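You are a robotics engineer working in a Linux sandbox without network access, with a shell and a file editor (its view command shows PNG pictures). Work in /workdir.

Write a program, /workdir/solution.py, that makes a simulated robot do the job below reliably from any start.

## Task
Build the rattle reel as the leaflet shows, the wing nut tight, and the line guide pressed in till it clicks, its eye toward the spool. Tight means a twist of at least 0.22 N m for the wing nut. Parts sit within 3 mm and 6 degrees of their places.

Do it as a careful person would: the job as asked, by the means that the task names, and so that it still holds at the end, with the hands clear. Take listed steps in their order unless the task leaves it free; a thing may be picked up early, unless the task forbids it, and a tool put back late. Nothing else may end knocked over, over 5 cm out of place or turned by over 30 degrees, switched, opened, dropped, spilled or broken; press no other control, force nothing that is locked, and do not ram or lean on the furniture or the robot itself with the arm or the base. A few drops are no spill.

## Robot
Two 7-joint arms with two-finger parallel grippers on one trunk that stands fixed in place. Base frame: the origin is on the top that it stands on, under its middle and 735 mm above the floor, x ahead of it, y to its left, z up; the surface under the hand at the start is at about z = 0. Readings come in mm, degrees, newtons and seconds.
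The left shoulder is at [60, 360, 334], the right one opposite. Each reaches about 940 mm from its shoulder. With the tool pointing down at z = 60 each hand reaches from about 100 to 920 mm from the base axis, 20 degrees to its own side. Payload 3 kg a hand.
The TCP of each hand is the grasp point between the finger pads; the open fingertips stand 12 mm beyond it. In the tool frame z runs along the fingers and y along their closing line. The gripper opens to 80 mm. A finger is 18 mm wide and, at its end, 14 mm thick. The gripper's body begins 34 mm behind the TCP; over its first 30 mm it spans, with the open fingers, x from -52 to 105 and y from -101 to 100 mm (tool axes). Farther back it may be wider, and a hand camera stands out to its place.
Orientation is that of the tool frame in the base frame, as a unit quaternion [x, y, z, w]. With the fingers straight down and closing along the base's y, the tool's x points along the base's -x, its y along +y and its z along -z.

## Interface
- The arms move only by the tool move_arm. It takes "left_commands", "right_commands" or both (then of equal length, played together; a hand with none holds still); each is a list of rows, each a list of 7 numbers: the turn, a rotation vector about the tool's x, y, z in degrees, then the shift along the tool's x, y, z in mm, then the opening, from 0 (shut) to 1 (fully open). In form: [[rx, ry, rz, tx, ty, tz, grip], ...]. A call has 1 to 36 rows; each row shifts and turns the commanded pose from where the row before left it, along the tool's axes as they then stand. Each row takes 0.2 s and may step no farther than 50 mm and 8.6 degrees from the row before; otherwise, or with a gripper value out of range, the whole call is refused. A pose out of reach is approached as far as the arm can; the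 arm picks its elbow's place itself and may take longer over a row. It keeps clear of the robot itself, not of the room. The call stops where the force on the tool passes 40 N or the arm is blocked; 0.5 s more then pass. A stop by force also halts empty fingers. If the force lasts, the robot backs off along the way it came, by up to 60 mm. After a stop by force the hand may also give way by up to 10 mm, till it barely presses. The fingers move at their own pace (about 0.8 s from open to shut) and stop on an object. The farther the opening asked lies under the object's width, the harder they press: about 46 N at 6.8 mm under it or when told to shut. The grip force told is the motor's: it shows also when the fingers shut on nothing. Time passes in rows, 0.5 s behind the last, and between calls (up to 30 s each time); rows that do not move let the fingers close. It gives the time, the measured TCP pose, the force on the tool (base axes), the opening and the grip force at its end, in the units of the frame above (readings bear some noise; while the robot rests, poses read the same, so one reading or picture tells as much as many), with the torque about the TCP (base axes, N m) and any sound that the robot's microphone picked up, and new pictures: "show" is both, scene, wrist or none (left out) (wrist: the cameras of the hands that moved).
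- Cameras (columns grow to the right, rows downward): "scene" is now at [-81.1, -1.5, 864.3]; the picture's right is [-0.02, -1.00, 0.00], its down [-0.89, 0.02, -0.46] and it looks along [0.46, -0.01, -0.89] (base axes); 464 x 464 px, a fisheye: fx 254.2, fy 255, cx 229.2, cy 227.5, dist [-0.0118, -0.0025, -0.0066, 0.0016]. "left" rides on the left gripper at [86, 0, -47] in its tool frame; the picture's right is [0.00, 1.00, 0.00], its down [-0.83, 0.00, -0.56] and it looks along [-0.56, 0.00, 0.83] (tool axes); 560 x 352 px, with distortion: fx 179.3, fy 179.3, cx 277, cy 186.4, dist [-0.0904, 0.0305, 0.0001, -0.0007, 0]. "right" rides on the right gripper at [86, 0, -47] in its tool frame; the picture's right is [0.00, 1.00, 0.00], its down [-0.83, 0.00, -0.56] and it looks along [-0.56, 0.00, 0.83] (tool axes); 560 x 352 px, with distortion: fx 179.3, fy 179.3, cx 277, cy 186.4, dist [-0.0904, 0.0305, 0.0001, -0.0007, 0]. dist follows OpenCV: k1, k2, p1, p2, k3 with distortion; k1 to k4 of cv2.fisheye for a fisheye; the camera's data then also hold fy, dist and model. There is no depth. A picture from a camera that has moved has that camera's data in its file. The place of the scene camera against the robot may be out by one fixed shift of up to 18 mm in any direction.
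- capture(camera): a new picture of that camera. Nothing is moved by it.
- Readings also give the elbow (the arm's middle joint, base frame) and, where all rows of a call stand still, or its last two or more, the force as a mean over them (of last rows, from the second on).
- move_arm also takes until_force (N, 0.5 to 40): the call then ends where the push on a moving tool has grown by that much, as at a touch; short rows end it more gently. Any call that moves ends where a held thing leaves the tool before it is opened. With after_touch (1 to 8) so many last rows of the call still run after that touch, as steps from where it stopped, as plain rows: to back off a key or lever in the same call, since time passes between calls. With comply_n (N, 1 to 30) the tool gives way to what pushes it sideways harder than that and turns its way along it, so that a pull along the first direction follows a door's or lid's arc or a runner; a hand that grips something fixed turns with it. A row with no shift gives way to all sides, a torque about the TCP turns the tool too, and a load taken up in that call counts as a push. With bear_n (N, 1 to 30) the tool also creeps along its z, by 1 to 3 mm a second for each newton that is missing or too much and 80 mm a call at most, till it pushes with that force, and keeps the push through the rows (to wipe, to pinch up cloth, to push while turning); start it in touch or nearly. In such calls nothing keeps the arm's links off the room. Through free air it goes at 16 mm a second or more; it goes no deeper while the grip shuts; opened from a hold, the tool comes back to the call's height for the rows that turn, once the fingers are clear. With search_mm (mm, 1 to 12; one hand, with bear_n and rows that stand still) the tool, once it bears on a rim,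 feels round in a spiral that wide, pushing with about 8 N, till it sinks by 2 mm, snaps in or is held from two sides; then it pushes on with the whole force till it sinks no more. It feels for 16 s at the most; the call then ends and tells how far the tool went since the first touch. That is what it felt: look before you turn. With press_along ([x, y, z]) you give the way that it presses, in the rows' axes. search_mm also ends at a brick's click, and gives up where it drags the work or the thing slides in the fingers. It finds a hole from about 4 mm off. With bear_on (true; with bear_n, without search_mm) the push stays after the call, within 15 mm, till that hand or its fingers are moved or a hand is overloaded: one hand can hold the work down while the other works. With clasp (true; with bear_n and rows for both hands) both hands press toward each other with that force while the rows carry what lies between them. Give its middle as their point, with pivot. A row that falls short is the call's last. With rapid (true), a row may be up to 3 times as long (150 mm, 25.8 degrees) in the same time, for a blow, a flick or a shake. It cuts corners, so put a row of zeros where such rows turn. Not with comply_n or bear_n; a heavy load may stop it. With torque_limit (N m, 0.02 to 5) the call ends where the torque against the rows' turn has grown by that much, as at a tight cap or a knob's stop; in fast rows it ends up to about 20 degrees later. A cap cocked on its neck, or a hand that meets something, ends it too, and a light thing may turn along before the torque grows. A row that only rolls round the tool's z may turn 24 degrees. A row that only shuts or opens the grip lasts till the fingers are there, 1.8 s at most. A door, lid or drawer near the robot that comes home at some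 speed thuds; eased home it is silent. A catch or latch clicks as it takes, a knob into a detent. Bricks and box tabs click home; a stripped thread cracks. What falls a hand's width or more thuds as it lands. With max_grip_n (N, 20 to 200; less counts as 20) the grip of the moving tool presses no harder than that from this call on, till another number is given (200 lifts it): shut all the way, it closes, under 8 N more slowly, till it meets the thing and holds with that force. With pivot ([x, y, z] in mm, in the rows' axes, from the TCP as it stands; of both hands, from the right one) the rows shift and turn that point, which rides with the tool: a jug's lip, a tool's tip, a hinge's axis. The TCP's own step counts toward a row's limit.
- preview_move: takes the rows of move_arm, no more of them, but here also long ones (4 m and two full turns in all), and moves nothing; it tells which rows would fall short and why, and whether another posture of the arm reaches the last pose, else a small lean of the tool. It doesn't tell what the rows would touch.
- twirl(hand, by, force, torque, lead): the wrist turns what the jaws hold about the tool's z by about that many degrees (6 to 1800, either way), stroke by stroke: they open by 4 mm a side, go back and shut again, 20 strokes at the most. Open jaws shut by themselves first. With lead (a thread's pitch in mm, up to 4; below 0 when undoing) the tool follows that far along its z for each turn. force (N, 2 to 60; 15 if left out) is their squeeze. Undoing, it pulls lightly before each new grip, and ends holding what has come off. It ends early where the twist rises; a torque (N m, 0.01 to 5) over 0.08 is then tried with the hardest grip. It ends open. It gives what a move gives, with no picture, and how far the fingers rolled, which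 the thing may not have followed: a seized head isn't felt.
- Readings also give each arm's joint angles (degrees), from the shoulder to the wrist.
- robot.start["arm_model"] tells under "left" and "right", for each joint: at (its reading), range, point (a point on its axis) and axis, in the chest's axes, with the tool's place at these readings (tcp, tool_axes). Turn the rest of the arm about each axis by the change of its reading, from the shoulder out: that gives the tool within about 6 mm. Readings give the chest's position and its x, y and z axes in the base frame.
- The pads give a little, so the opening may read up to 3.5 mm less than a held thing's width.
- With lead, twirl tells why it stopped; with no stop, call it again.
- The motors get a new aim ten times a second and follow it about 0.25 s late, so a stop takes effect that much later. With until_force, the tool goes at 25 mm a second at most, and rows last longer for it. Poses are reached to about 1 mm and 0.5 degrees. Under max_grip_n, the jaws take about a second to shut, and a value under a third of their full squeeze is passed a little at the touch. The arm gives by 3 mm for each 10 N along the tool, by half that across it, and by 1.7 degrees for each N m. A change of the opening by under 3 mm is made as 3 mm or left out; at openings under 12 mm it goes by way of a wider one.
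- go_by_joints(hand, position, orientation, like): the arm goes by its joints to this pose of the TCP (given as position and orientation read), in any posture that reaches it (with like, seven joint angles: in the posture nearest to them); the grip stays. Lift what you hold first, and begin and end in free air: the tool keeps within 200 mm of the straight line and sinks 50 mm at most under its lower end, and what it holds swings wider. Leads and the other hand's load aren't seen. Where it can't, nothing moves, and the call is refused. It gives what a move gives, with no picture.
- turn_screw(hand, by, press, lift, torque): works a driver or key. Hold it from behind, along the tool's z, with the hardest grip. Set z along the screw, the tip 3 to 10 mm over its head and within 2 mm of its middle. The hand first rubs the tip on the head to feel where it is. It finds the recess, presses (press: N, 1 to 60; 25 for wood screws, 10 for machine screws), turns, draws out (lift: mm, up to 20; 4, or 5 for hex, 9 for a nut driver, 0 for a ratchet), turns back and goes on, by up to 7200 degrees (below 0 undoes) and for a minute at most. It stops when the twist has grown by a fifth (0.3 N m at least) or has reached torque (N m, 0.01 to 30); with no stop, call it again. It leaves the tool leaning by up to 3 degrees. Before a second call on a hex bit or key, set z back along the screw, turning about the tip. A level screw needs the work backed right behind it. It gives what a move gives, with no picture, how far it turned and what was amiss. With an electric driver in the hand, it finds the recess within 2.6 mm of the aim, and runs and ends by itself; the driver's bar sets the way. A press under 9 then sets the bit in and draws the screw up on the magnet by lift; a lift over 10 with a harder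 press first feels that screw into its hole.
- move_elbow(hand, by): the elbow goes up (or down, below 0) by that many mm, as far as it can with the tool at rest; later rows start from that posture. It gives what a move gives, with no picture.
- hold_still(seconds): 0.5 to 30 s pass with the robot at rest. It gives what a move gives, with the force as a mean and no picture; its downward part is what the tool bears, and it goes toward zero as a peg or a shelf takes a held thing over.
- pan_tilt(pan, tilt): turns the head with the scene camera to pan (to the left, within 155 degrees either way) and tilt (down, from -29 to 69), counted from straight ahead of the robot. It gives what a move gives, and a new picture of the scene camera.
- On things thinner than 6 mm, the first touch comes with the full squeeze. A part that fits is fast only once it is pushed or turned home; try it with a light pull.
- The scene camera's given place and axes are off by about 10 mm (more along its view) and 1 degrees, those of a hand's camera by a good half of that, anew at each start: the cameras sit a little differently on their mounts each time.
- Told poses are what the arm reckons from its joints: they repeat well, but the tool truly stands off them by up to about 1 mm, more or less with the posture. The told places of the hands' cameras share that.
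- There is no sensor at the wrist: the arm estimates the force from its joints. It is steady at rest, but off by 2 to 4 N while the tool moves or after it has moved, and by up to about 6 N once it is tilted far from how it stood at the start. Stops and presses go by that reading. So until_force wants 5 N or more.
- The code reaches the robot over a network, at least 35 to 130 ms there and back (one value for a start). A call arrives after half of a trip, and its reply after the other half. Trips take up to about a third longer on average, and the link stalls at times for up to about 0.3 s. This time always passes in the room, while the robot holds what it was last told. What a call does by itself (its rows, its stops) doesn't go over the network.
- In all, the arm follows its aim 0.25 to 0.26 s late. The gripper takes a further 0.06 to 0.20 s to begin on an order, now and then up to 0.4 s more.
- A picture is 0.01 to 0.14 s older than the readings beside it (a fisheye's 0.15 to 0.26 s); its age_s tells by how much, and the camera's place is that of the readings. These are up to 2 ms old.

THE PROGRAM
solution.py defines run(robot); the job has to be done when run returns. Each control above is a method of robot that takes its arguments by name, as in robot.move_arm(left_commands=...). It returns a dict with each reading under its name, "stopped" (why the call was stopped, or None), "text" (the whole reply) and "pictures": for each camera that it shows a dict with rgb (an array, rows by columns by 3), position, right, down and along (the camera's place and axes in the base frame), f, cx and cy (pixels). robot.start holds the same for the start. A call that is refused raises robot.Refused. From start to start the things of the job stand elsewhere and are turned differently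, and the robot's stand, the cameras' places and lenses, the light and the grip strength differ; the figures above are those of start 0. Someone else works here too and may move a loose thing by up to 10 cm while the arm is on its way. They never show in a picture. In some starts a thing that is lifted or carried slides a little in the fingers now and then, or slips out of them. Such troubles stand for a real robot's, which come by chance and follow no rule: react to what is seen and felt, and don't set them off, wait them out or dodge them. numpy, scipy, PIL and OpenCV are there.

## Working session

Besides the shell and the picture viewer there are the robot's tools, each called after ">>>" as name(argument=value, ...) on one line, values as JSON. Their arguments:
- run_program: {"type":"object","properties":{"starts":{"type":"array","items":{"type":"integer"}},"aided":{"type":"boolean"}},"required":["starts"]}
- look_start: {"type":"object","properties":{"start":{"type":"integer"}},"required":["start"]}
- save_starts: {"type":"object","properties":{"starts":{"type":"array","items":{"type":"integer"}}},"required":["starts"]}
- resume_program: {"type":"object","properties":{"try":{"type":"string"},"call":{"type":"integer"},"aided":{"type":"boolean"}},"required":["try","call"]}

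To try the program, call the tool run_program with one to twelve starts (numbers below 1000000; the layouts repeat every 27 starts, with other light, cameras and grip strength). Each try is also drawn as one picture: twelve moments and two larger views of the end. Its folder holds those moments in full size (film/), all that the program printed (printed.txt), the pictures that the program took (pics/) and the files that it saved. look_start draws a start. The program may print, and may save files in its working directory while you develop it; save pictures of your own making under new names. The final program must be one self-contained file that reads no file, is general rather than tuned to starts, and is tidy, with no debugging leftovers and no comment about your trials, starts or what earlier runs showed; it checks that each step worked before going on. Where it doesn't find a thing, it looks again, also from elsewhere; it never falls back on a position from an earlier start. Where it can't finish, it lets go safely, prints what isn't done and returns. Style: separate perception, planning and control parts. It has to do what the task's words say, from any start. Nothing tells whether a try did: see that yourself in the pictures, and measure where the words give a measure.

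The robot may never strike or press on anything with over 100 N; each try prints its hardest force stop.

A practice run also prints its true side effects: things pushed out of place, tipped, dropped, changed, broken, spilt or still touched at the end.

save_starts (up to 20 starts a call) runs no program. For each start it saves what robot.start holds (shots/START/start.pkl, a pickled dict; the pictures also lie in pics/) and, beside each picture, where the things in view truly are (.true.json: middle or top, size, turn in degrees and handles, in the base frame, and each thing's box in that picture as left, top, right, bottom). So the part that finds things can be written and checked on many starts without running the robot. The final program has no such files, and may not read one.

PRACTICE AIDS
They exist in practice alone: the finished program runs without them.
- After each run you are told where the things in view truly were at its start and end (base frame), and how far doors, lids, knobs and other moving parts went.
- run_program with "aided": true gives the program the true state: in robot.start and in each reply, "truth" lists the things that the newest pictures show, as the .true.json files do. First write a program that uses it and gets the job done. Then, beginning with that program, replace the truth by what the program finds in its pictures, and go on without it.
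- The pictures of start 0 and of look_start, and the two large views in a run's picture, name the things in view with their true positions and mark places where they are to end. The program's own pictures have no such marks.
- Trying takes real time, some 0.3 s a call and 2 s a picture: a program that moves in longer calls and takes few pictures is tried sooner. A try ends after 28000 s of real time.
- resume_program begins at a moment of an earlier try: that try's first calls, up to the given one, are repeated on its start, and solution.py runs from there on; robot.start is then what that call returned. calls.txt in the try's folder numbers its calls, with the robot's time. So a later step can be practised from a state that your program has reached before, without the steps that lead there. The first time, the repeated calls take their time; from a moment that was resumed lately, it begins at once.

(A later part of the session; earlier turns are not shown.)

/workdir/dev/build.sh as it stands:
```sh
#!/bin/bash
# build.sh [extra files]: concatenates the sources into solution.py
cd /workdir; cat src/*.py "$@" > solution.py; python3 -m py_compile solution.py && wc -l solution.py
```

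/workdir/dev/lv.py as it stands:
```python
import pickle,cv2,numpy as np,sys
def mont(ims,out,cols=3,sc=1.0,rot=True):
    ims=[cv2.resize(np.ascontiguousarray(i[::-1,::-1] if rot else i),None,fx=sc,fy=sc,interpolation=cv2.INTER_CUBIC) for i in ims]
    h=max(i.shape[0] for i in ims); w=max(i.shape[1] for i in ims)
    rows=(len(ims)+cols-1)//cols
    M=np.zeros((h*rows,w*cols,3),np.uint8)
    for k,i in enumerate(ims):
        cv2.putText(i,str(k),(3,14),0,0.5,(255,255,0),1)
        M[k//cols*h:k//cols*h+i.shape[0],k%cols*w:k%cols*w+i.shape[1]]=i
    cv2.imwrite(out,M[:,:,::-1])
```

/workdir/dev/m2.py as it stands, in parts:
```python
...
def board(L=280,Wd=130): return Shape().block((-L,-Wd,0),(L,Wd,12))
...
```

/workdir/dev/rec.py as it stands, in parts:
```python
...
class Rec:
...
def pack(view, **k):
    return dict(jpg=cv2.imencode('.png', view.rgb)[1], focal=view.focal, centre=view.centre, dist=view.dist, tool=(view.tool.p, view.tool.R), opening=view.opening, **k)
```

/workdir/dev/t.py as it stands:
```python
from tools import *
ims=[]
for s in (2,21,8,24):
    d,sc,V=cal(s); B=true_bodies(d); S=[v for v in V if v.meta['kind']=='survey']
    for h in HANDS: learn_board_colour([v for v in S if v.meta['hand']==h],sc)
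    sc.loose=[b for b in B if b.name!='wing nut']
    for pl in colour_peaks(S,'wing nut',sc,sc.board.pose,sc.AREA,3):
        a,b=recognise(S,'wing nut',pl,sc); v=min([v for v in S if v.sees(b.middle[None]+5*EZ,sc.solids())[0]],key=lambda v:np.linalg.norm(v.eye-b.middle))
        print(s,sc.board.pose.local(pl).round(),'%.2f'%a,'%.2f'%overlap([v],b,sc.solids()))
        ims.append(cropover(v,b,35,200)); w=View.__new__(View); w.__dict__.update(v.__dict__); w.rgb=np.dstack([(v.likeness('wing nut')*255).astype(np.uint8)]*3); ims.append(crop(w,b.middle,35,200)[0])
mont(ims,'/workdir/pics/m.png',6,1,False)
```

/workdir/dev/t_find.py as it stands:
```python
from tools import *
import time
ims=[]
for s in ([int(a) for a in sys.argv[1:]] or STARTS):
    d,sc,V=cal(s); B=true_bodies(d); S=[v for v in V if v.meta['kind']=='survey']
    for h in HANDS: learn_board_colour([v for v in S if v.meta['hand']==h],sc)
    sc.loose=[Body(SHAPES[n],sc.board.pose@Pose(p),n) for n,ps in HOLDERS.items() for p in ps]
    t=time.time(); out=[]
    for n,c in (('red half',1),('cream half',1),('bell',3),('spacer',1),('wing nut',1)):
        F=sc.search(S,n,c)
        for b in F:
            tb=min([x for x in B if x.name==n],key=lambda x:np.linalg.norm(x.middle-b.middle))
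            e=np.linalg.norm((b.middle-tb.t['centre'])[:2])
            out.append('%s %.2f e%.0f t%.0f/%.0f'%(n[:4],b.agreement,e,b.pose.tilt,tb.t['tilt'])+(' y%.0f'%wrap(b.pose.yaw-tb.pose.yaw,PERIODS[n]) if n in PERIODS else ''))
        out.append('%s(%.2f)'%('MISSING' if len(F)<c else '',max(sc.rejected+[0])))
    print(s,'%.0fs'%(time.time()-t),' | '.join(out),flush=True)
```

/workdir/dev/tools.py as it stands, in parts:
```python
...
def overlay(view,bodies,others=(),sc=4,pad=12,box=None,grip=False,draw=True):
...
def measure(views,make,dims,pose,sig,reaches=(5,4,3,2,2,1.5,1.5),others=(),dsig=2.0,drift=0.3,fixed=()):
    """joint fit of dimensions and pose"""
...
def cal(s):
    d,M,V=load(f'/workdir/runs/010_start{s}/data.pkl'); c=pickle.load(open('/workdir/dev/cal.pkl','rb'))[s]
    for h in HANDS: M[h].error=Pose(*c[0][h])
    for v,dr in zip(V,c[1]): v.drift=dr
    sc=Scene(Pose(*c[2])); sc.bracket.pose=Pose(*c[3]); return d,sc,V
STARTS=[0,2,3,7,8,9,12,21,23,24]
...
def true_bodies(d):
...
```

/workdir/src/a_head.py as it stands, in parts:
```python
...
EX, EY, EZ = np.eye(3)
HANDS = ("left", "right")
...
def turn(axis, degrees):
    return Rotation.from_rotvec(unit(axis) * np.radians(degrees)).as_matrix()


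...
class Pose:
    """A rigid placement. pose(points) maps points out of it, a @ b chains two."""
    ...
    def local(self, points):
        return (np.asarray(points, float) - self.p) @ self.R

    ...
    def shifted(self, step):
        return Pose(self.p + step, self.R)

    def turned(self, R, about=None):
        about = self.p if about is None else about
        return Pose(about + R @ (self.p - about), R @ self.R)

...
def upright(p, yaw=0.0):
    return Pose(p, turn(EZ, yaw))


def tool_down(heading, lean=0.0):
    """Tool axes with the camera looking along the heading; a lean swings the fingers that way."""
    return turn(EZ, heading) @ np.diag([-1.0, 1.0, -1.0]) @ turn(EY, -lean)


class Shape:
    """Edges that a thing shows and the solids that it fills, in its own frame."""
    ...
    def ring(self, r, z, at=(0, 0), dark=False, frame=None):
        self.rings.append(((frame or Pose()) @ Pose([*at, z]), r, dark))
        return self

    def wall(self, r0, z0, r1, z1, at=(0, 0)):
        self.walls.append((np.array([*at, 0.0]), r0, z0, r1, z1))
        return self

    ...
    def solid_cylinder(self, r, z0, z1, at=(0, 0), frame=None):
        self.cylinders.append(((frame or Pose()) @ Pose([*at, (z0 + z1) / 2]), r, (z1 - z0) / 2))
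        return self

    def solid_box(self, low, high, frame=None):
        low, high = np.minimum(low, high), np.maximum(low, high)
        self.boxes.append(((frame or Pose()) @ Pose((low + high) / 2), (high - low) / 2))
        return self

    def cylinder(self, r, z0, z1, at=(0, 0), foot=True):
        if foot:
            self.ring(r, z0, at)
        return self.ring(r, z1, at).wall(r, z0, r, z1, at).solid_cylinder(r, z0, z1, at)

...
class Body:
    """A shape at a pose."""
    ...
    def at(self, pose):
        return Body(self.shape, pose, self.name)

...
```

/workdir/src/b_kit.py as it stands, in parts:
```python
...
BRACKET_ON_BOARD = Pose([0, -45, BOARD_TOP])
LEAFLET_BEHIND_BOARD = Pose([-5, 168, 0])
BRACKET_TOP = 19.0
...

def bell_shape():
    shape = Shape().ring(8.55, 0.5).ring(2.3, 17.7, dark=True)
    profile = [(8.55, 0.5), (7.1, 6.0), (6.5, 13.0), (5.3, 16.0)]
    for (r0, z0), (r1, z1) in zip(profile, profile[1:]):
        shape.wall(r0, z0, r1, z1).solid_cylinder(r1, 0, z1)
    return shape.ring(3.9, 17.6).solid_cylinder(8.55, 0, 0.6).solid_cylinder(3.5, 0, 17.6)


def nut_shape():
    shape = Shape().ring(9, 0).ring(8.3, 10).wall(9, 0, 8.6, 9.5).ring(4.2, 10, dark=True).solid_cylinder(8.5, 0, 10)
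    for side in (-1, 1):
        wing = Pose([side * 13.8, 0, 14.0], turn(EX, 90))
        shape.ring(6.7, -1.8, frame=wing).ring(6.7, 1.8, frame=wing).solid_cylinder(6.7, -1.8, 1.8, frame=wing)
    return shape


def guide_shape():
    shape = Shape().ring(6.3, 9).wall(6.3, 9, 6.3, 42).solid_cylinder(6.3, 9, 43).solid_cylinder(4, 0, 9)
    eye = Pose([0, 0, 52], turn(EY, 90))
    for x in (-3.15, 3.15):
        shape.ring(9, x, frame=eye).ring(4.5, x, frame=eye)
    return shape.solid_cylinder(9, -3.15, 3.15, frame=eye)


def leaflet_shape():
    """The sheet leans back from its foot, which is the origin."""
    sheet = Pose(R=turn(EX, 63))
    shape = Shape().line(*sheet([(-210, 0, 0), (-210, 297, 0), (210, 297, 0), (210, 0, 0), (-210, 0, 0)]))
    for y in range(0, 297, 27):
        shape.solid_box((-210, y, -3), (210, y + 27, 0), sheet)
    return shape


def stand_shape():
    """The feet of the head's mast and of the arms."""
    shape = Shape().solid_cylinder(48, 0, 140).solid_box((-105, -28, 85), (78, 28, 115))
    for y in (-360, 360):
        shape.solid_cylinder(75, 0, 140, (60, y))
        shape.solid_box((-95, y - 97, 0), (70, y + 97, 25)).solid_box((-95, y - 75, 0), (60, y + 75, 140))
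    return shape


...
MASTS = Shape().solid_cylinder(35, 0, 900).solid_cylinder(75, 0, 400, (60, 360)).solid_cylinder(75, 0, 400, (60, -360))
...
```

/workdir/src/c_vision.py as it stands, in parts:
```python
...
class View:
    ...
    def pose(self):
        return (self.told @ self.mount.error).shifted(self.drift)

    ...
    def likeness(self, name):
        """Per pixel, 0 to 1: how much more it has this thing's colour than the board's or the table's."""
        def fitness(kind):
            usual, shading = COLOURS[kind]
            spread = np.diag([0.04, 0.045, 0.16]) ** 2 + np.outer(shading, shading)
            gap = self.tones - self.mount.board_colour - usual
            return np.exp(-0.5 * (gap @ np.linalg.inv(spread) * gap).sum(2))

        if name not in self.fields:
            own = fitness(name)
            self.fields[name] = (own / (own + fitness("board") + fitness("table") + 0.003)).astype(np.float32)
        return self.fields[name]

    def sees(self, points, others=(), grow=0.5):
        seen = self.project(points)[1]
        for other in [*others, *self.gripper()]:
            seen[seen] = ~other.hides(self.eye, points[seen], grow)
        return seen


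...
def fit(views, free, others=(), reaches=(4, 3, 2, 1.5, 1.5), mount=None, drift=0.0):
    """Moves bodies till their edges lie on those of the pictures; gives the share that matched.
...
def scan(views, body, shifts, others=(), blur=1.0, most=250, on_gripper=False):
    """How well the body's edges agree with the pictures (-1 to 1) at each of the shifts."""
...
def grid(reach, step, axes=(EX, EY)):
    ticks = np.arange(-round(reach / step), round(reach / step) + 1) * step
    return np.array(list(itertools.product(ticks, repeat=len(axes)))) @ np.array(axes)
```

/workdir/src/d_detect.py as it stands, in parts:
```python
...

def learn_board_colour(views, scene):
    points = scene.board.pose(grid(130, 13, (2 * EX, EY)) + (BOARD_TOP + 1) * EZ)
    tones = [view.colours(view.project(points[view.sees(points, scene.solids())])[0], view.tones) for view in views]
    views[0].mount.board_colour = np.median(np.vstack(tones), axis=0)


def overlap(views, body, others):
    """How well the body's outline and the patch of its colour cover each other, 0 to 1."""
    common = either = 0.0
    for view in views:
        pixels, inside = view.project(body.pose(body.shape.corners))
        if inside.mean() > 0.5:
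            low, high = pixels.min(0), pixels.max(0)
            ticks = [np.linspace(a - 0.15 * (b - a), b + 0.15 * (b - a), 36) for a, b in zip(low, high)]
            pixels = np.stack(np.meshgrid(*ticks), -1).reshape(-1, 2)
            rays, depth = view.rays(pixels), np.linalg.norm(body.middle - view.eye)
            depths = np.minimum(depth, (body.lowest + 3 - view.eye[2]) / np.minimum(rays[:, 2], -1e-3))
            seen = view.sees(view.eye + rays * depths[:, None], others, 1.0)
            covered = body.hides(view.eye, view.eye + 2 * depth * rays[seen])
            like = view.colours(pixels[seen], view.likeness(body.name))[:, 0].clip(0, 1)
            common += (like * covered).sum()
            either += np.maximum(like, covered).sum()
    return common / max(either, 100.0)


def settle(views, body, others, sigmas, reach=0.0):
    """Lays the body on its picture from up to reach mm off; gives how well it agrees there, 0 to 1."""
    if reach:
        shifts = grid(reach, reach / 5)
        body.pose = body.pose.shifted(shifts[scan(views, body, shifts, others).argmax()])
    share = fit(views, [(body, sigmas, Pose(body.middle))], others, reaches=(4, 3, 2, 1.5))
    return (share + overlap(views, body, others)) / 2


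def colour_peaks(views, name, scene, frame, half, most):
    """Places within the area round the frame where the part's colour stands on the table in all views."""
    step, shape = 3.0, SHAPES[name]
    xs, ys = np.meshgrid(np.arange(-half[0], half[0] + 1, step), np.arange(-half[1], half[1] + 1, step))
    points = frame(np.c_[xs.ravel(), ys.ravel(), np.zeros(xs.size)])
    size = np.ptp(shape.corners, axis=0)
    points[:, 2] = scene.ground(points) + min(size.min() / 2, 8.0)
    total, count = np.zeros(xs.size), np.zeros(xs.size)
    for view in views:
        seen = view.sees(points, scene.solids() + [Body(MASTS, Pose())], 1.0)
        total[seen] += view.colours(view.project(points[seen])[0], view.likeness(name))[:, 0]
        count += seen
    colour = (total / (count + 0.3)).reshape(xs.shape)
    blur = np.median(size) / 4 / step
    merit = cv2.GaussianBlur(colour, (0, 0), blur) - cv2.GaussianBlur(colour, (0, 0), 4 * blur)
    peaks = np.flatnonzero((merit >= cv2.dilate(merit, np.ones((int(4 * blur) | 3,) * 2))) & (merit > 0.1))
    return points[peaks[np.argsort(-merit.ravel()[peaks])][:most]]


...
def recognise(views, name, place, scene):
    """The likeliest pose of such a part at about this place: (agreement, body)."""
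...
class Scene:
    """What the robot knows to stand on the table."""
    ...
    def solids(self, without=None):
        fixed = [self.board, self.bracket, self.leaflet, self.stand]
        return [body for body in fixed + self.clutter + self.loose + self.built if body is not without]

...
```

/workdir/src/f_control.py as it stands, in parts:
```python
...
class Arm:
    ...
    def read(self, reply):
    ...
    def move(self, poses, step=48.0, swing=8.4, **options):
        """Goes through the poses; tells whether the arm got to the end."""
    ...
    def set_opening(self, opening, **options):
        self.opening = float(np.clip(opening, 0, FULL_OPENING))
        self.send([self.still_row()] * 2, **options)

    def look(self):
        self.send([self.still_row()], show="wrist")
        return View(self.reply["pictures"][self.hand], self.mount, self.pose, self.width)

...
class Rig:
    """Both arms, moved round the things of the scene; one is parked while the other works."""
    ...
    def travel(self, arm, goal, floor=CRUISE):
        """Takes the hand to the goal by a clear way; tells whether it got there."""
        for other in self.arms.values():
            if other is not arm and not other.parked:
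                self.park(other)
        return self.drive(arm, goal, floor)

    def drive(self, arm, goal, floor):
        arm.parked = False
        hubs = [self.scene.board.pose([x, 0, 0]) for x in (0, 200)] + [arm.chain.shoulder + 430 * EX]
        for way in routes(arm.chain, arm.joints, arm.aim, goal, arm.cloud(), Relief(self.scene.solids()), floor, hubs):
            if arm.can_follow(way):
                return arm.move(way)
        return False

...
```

View /workdir/pics/m.png

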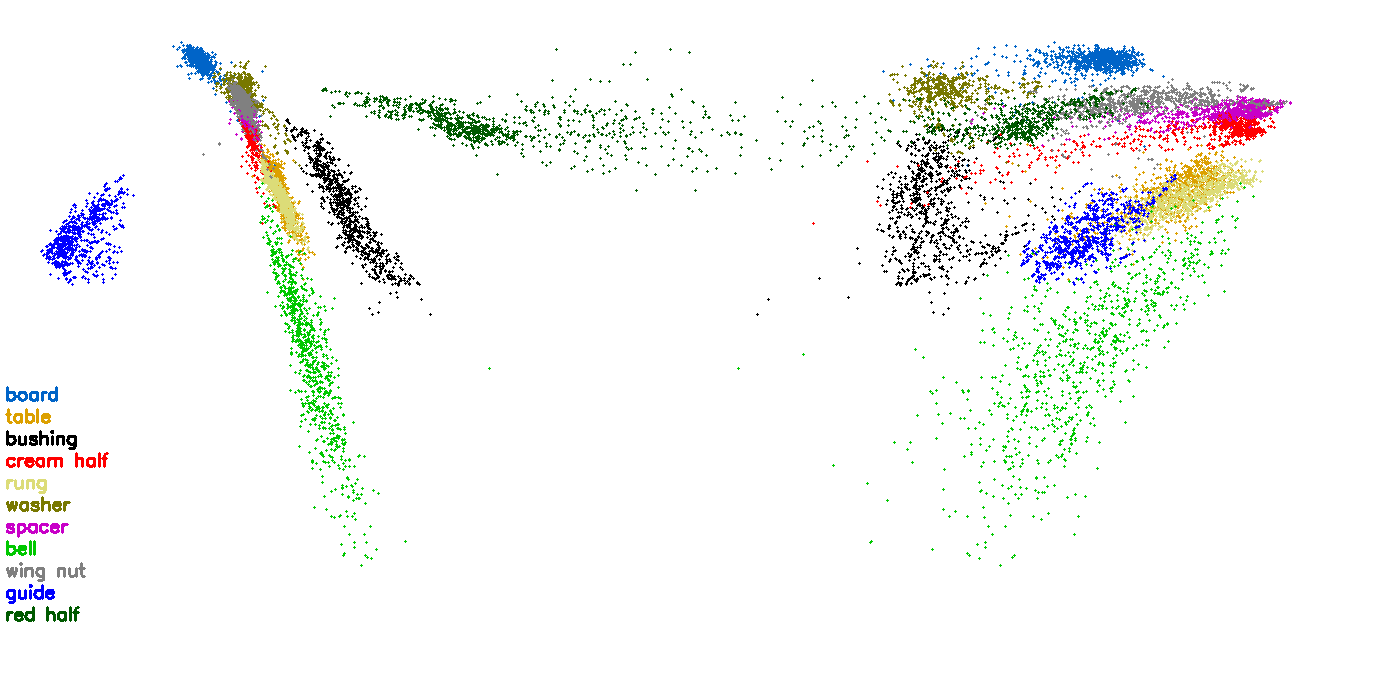

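```bash
cd /workdir/dev; sed -i 's/v.sees(b.middle\[None\]+5\*EZ,sc.solids())/v.sees(pl[None],sc.solids())/' t.py; python3 t.py
```

```text
2 [224. 174.   7.] 0.39 0.46
2 [263. 132.  20.] 0.50 0.57
2 [ -91. -255.    7.] 0.54 0.36
21 [119. -72.  20.] 0.62 0.70
21 [218. 189.   7.] 0.41 0.48
21 [ -94. -252.    7.] 0.66 0.34
8 [  17. -165.    7.] 0.66 0.77
8 [209. 198.   7.] 0.45 0.60
8 [-187.  162.    7.] 0.46 0.55
24 [-229. -123.   20.] 0.47 0.54
24 [329. -93.   7.] 0.60 0.65
24 [203. 252.   7.] 0.35 0.49
```

View /workdir/pics/m.png

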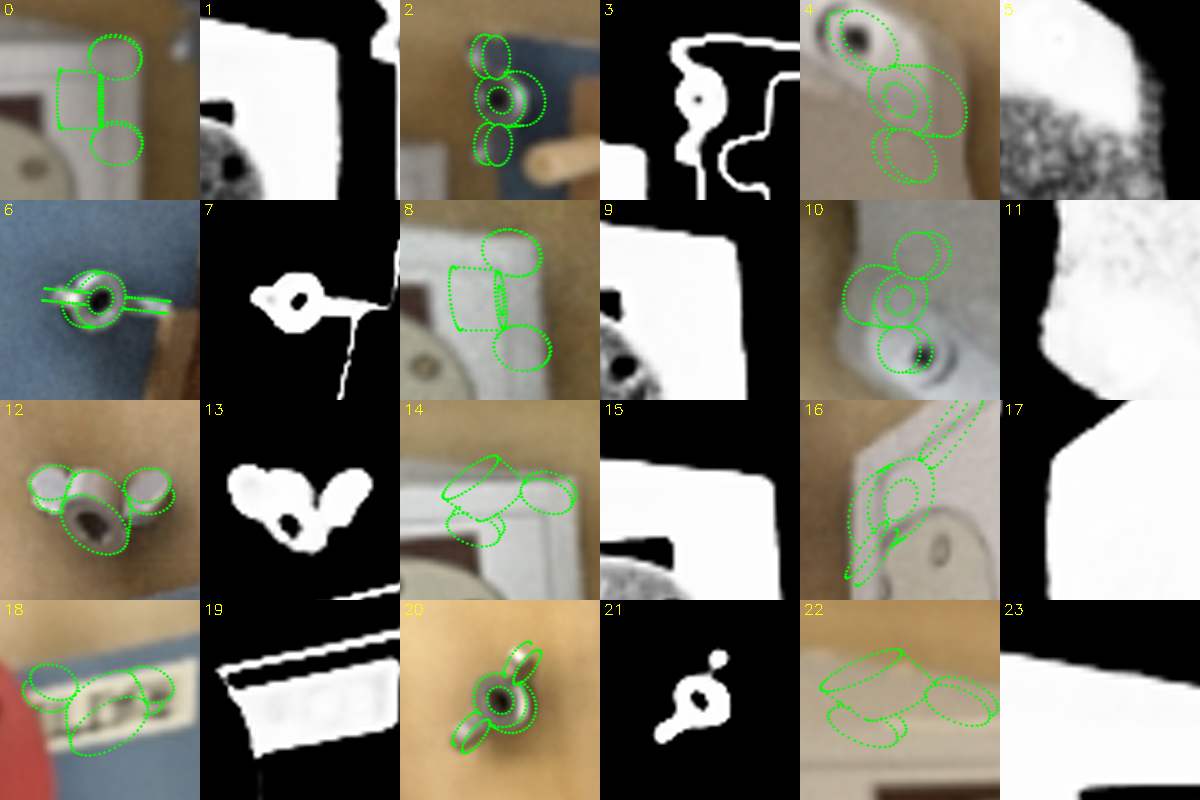

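```bash
cd /workdir/dev; cat > t.py <<'E'
from tools import *
def nut(R0,R1,H,rh,wx,wz,wr,wt):
    shape = Shape().ring(R0, 0.3).ring(R1, H).wall(R0, 0.3, R1, H).ring(rh, H, dark=True).solid_cylinder(R1-.2, 0, H)
    for side in (-1, 1):
        wing = Pose([side * wx, 0, wz], turn(EX, 90))
        shape.ring(wr, -wt, frame=wing).ring(wr, wt, frame=wing).solid_cylinder(wr, -wt, wt, frame=wing)
    return shape
def bell(r0,r1,r2,r3,r4,z4,rh):
    shape = Shape().ring(r0, 0.5).ring(rh, z4, dark=True)
    profile = [(r0, 0.5), (r1, 5.0), (r2, 12.0), (r3, 15.5),(r4,17.3)]
    for (a, z0), (b, z1) in zip(profile, profile[1:]):
        shape.wall(a, z0, b, z1).solid_cylinder(b, 0, z1)
    return shape.solid_cylinder(r0, 0, 0.6)
ims=[]
for s in STARTS:
    d,sc,V=cal(s); B=true_bodies(d); S=[v for v in V if v.meta['kind']=='survey']
    for h in HANDS: learn_board_colour([v for v in S if v.meta['hand']==h],sc)
    best=(-1,)
    for yaw in range(-5,6,1):
        b=sc.leaflet.at(sc.leaflet.pose.turned(turn(EZ,yaw))); sh=grid(36,3.,sc.board.pose.R.T[:2]); q=scan(S,b,sh,[sc.board],blur=1.5)
        if q.max()>best[0]: best=(q.max(),b.at(b.pose.shifted(sh[q.argmax()])))
    b=best[1]; sh=fit(S,[(b,(5,5,3,3,0.1,2),b.pose)],[sc.board]); lt=[t for t in d['truth'] if 'leaflet' in t['name']]
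    print(s,'leaflet %.2f %.2f'%(best[0],sh),sc.board.pose.local(b.pose.p),'%.1f %.1f'%(b.pose.yaw,b.pose.tilt),lt and (b.pose.local(lt[0]['centre']),lt[0]['yaw']))
    if s in (0,8): ims+=[overlay(v,[b],sc=1,box=(0,0,560,352)) for v in (S[0],S[3],S[5])]
    for t in B:
        vs=[v for v in V if v.meta.get('thing') and v.meta['thing']['centre']==t.t['centre']]
        if len(vs)==2 and (t.name=='wing nut' or t.name=='bell' and t.t['tilt']>3):
            a,b=recognise(vs,t.name,t.middle,sc); print('   ',t.name,'%.2f'%a,end=' ')
            if t.name=='bell': measure(vs,bell,dict(r0=8.55,r1=7.2,r2=6.6,r3=5.5,r4=3.9,z4=17.7,rh=2.3),b.pose,(2,2,1,2,2,2),reaches=(3,2,2,1.5,1.5),dsig=1)
            else: measure(vs,nut,dict(R0=9,R1=8.3,H=10,rh=4.2,wx=13.8,wz=14,wr=6.7,wt=1.8),b.pose,(2,2,.5,2,2,2),reaches=(3,2,2,1.5,1.5),dsig=1)
mont(ims,'/workdir/pics/m.png',3,.9)
E
python3 t.py | sed 's/([0-9.]*)//g'
```

```text
0 leaflet 0.70 0.96 [-13.8  174.93   1.3 ] -47.3 1.3 []
    wing nut 0.58 R0=8.67 R1=9.02 H=10.61 rh=4.00 wx=14.21 wz=13.76 wr=6.02 wt=1.80 | p [ 497.19 -427.87    0.82] yaw 124.14 tilt 0.01 share 0.68
2 leaflet 0.69 0.75 [ 27.87 170.9    2.92] -46.9 5.5 []
    wing nut 0.49 R0=7.70 R1=9.17 H=10.26 rh=3.71 wx=14.55 wz=13.99 wr=6.31 wt=2.39 | p [ 598.41 -258.24   12.99] yaw 138.16 tilt 0.72 share 0.63
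3 leaflet 0.72 0.95 [  7.77 172.26   2.24] -43.0 0.6 []
    wing nut 0.59 R0=8.64 R1=8.87 H=10.39 rh=3.97 wx=14.58 wz=13.73 wr=6.82 wt=1.74 | p [ 153.11 -182.08   12.67] yaw 99.22 tilt 0.59 share 0.61
    bell 0.72 r0=8.12 r1=7.17 r2=6.75 r3=6.22 r4=4.43 z4=18.19 rh=2.68 | p [ 586.13 -312.32    9.45] yaw 42.92 tilt 96.03 share 0.77
7 leaflet 0.70 0.91 [  0.41 159.94   2.32] -45.0 0.2 []
    bell 0.83 r0=8.49 r1=7.19 r2=6.82 r3=5.62 r4=4.07 z4=17.87 rh=2.16 | p [ 335.74 -446.34    8.2 ] yaw 83.98 tilt 95.65 share 0.86
    wing nut 0.55 R0=8.21 R1=9.03 H=9.73 rh=4.01 wx=13.84 wz=14.91 wr=6.19 wt=1.96 | p [ 410.18 -304.22   13.68] yaw 90.56 tilt 1.75 share 0.66
8 leaflet 0.76 0.98 [  6.7  172.03   0.78] -42.3 0.7 []
    wing nut 0.63 R0=8.80 R1=8.45 H=11.55 rh=4.20 wx=13.71 wz=13.29 wr=6.85 wt=1.46 | p [ 223.05 -295.9    13.63] yaw -58.31 tilt 121.22 share 0.63
9 leaflet 0.72 0.91 [ 18.28 169.78   4.29] -42.0 1.1 []
12 leaflet 0.68 0.97 [ 34.32 168.85   3.54] -46.7 2.3 []
    wing nut 0.54 R0=8.03 R1=8.86 H=10.21 rh=4.22 wx=13.07 wz=14.84 wr=6.24 wt=2.00 | p [ 644.09 -257.17    0.48] yaw 48.72 tilt 2.21 share 0.58
21 leaflet 0.76 0.96 [ 19.54 173.74   4.73] -43.4 2.2 []
    wing nut 0.62 R0=9.13 R1=8.99 H=9.32 rh=3.78 wx=13.04 wz=14.44 wr=6.38 wt=1.89 | p [ 354.41 -304.09   14.01] yaw 130.19 tilt 7.04 share 0.66
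23 leaflet 0.75 0.95 [ -7.93 166.59   3.85] -43.0 2.1 []
    wing nut 0.57 R0=9.54 R1=8.81 H=11.58 rh=3.95 wx=13.68 wz=13.94 wr=6.70 wt=1.94 | p [ 573.05 -324.54    3.21] yaw -72.62 tilt 24.77 share 0.66
24 leaflet 0.67 0.89 [  1.02 168.94   4.86] -46.3 2.2 (array([  0.57,  91.55, 130.63]), -46.0)
    bell 0.71 r0=8.65 r1=7.38 r2=6.80 r3=5.53 r4=4.01 z4=18.38 rh=1.77 | p [ 390.57 -454.84    8.66] yaw 17.19 tilt 96.20 share 0.68
    wing nut 0.56 R0=9.54 R1=8.93 H=9.31 rh=3.70 wx=14.02 wz=13.88 wr=6.38 wt=1.93 | p [ 485.44 -463.44    1.75] yaw 174.73 tilt 7.29 share 0.64
```

```bash
cd /workdir; python3 - <<'E'
p='src/b_kit.py'; s=open(p).read()
a=s.index("def bell_shape"); b=s.index("def guide_shape")
s=s[:a]+'''def bell_shape():
    shape = Shape().ring(8.5, 0.5).ring(4.0, 17.4).ring(2.3, 17.9, dark=True)
    profile = [(8.5, 0.5), (7.25, 5.0), (6.8, 12.0), (5.7, 15.5), (4.1, 17.3)]
    for (r0, z0), (r1, z1) in zip(profile, profile[1:]):
        shape.wall(r0, z0, r1, z1).solid_cylinder(r1, 0, z1)
    return shape.solid_cylinder(8.5, 0, 0.8).solid_cylinder(7.8, 0, 2.5)


def nut_shape():
    shape = Shape().cylinder(8.9, 0, 10.3).ring(4.0, 10.3, dark=True).ring(4.0, 0, dark=True)
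    for side in (-1, 1):
        wing = Pose([side * 13.9, 0, 14.1], turn(EX, 90))
        shape.ring(6.45, -1.9, frame=wing).ring(6.45, 1.9, frame=wing).solid_cylinder(6.45, -1.9, 1.9, frame=wing)
    return shape


'''+s[b:]
s=s.replace("shape.solid_box((-95, y - 97, 0), (70, y + 97, 25))","shape.solid_box((-95, y - 100, 0), (95, y + 100, 25))")
s=s.replace("shape.solid_box((-210, y, -3), (210, y + 27, 0), sheet)","shape.solid_box((-210, y, -6), (210, y + 27, 0), sheet)")
s=s.replace("LEAFLET_BEHIND_BOARD = Pose([-5, 168, 0])","LEAFLET_BEHIND_BOARD = Pose([10, 168, 0])")
open(p,'w').write(s)
p='src/c_vision.py'; s=open(p).read()
s=s.replace('''            self.fields[name] = (own / (own + fitness("board") + fitness("table") + 0.003)).astype(np.float32)
''','''            share = (own / (own + fitness("board") + fitness("table") + 0.003)).astype(np.float32)
            self.fields[name] = cv2.medianBlur(share, 5)
''')
open(p,'w').write(s)
p='src/d_detect.py'; s=open(p).read()
s=s.replace("ticks = [np.linspace(a - 0.15 * (b - a), b + 0.15 * (b - a), 36) for a, b in zip(low, high)]","ticks = [np.linspace(a - 0.3 * (b - a), b + 0.3 * (b - a), 40) for a, b in zip(low, high)]")
s=s.replace("either += np.maximum(like, covered).sum()","either += np.maximum(like, covered).sum() + 0.1 * (~seen).sum()")
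s=s.replace("return (share + overlap(views, body, others)) / 2","return float(np.sqrt(share * overlap(views, body, others)))")
s=s.replace("seen = view.sees(points, scene.solids() + [Body(MASTS, Pose())], 1.0)","seen = view.sees(points, scene.solids(), 1.0)\n        seen[seen] = view.sees(points[seen], [scene.stand, scene.leaflet, Body(MASTS, Pose())], 6.0)")
s=s.replace('''def learn_board_colour''','''def locate_leaflet(views, scene):
    shifts = grid(48, 3.0, scene.board.pose.R.T[:2])
    tries = [scene.leaflet.at(scene.leaflet.pose.turned(turn(EZ, yaw))) for yaw in range(-6, 7)]
    scores = np.array([scan(views, body, shifts, [scene.board], blur=1.5) for body in tries])
    best, shift = np.unravel_index(scores.argmax(), scores.shape)
    if scores.max() > 0.4:
        scene.leaflet.pose = tries[best].pose.shifted(shifts[shift])
        fit(views, [(scene.leaflet, (5, 5, 0, 1, 0, 2), scene.leaflet.pose)], [scene.board])


def learn_board_colour''')
open(p,'w').write(s)
p='dev/t_find.py'; s=open(p).read()
s=s.replace("    sc.loose=[","    locate_leaflet(S,sc)\n    sc.loose=[")
open(p,'w').write(s)
E
cat > dev/x_hand.py <<'E'
SURVEY = {"left": [(-90, -20, 190, 180, -25), (-40, -50, 170, -90, -10), (20, -10, 190, 0, -25), (-60, -20, 190, 80, -15)],
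          "right": [(200, -70, 190, -20, -25), (230, -10, 170, 90, -10), (200, -50, 190, 190, -20)]}
def run(robot):
    robot = Rec(robot); out = []
    scene = Scene(upright([320, -168, 0], -45)); rig = Rig(robot, scene); b0 = scene.board.pose
    for arm in rig.arms.values():
        arm.move([arm.aim.shifted(EZ * max(0, 350 - arm.aim.p[2]))])
    L, R = rig.arms['left'], rig.arms['right']
    rig.travel(R, Pose([470, -400, 230], tool_down(130, 15)))
    for hd in (-140, -95, -50, 40):
        print(rig.drive(L, Pose([330, -200, 170], tool_down(hd)), 150))
        if hd == -95: L.set_opening(30)
        out.append(pack(R.look(), hand='right', other=(L.pose.p, L.pose.R, L.width)))
    pickle.dump(dict(views=out), open('data.pkl', 'wb'))
E
dev/build.sh dev/rec.py dev/x_hand.py; cd dev; python3 t_find.py | sed 's/ | / /g' | cut -c1-260
```

```text
1198 solution.py
0 11s red  0.74 e1 t10/10 y1 (0.00) crea 0.84 e1 t0/0 y0 (0.20) bell 0.62 e0 t0/0 bell 0.57 e0 t0/0 bell 0.49 e0 t0/0 (0.16) spac 0.66 e1 t0/0 (0.55) wing 0.68 e0 t4/0 y1 (0.41)
2 11s red  0.80 e0 t0/0 y0 (0.00) crea 0.86 e1 t1/0 y0 (0.08) bell 0.61 e1 t96/97 bell 0.59 e1 t0/0 bell 0.44 e1 t1/0 (0.10) spac 0.82 e1 t0/0 (0.45) wing 0.53 e2 t0/0 y-2 (0.24)
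3 11s red  0.82 e1 t0/0 y-1 (0.00) crea 0.82 e0 t1/0 y-0 (0.19) bell 0.67 e1 t97/97 bell 0.47 e0 t0/0 bell 0.41 e0 t0/0 (0.14) spac 0.91 e0 t0/0 (0.44) wing 0.68 e1 t0/0 y-0 (0.26)
7 11s red  0.76 e0 t9/9 y-0 (0.29) crea 0.87 e0 t0/0 y-0 (0.16) bell 0.68 e1 t97/97 bell 0.60 e0 t0/0 bell 0.49 e1 t0/0 (0.16) spac 0.70 e1 t1/0 (0.57) wing 0.73 e0 t1/0 y-0 (0.49)
8 12s red  0.76 e0 t0/0 y0 (0.33) crea 0.87 e0 t0/0 y-0 (0.12) bell 0.78 e0 t0/0 bell 0.72 e0 t0/0 bell 0.49 e1 t0/0 (0.12) spac 0.88 e0 t1/0 (0.46) wing 0.63 e1 t122/123 y0 (0.34)
9 12s red  0.72 e1 t9/10 y1 (0.13) crea 0.75 e0 t0/0 y-0 (0.18) bell 0.70 e1 t0/0 bell 0.68 e1 t0/0 bell 0.55 e0 t0/0 (0.22) spac 0.82 e0 t0/180 (0.50) wing 0.64 e0 t0/0 y-1 (0.40)
12 13s red  0.79 e1 t1/0 y-0 (0.00) crea 0.79 e1 t9/8 y-1 (0.07) bell 0.54 e0 t0/0 bell 0.40 e1 t0/0 bell 0.39 e0 t0/0 (0.18) spac 0.86 e1 t0/0 (0.31) wing 0.53 e0 t0/0 y0 (0.23)
21 13s red  0.80 e1 t1/0 y-0 (0.00) crea 0.82 e1 t0/0 y0 (0.22) bell 0.75 e0 t97/97 bell 0.59 e1 t0/0 bell 0.38 e1 t0/0 (0.20) spac 0.86 e1 t0/0 (0.45) wing 0.69 e0 t0/0 y-0 (0.21)
23 14s red  0.76 e1 t11/11 y-0 (0.30) crea 0.71 e2 t0/0 y0 (0.15) bell 0.50 e0 t0/0 bell 0.46 e1 t0/0 bell 0.39 e0 t0/0 (0.25) spac 0.87 e1 t0/0 (0.53) wing 0.54 e1 t22/20 y5 (0.41)
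24 13s red  0.84 e0 t0/0 y-0 (0.43) crea 0.77 e1 t0/0 y0 (0.09) bell 0.50 e3 t97/97 bell 0.40 e1 t0/0 bell 0.37 e0 t0/0 (0.10) spac 0.82 e1 t0/0 (0.54) wing 0.61 e0 t13/0 y-10 (0.43)
```

>>> run_program(starts=[8])

```text
start 8: the program ran to its end; ended at 27 s after 19 calls; force stops 0; side effects: none; picture: runs/011_start8/film.png
truly, at the start (base frame, mm): spool spacer middle [298.0, -104.0, 18.0], turned 158.0 degrees; spool bushing middle [377.0, -111.0, 47.0], turned -45.0 degrees; red spool half middle [84.0, -117.0, 34.0], turned -75.0 degrees; cream spool half middle [210.0, 36.0, 24.0], turned -173.0 degrees; reel bell middle [499.0, -160.0, 21.0], turned -64.0 degrees; reel bell middle [651.0, -296.0, 9.0], turned -45.0 degrees; reel bell middle [573.0, -366.0, 9.0], turned -25.0 degrees; spool rung middle [451.0, -249.0, 42.0], turned -45.0 degrees; spool rung middle [487.0, -284.0, 42.0], turned -45.0 degrees; spool rung middle [522.0, -320.0, 42.0], turned -45.0 degrees; spool rung middle [490.0, -210.0, 42.0], turned -45.0 degrees; spool rung middle [525.0, -245.0, 42.0], turned -45.0 degrees; spool rung middle [561.0, -281.0, 42.0], turned -45.0 degrees; drag washer middle [419.0, -153.0, 22.0], turned -45.0 degrees; wing nut middle [215.0, -301.0, 7.0], turned 122.0 degrees; line guide middle [430.0, -411.0, 49.0], turned -45.0 degrees
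truly, at the end (base frame, mm): spool spacer middle [298.0, -104.0, 18.0], turned 158.0 degrees; spool bushing middle [377.0, -111.0, 47.0], turned -45.0 degrees; red spool half middle [84.0, -117.0, 34.0], turned -75.0 degrees; cream spool half middle [210.0, 36.0, 24.0], turned -173.0 degrees; reel bell middle [499.0, -160.0, 21.0], turned -64.0 degrees; reel bell middle [651.0, -296.0, 9.0], turned -45.0 degrees; reel bell middle [573.0, -366.0, 9.0], turned -25.0 degrees; spool rung middle [451.0, -249.0, 42.0], turned -45.0 degrees; spool rung middle [487.0, -284.0, 42.0], turned -45.0 degrees; spool rung middle [522.0, -320.0, 42.0], turned -45.0 degrees; spool rung middle [490.0, -210.0, 42.0], turned -45.0 degrees; spool rung middle [525.0, -245.0, 42.0], turned -45.0 degrees; spool rung middle [561.0, -281.0, 42.0], turned -45.0 degrees; drag washer middle [419.0, -153.0, 22.0], turned -45.0 degrees; wing nut middle [215.0, -301.0, 7.0], turned 122.0 degrees; line guide middle [430.0, -411.0, 49.0], turned -45.0 degrees
True
True
True
True
```

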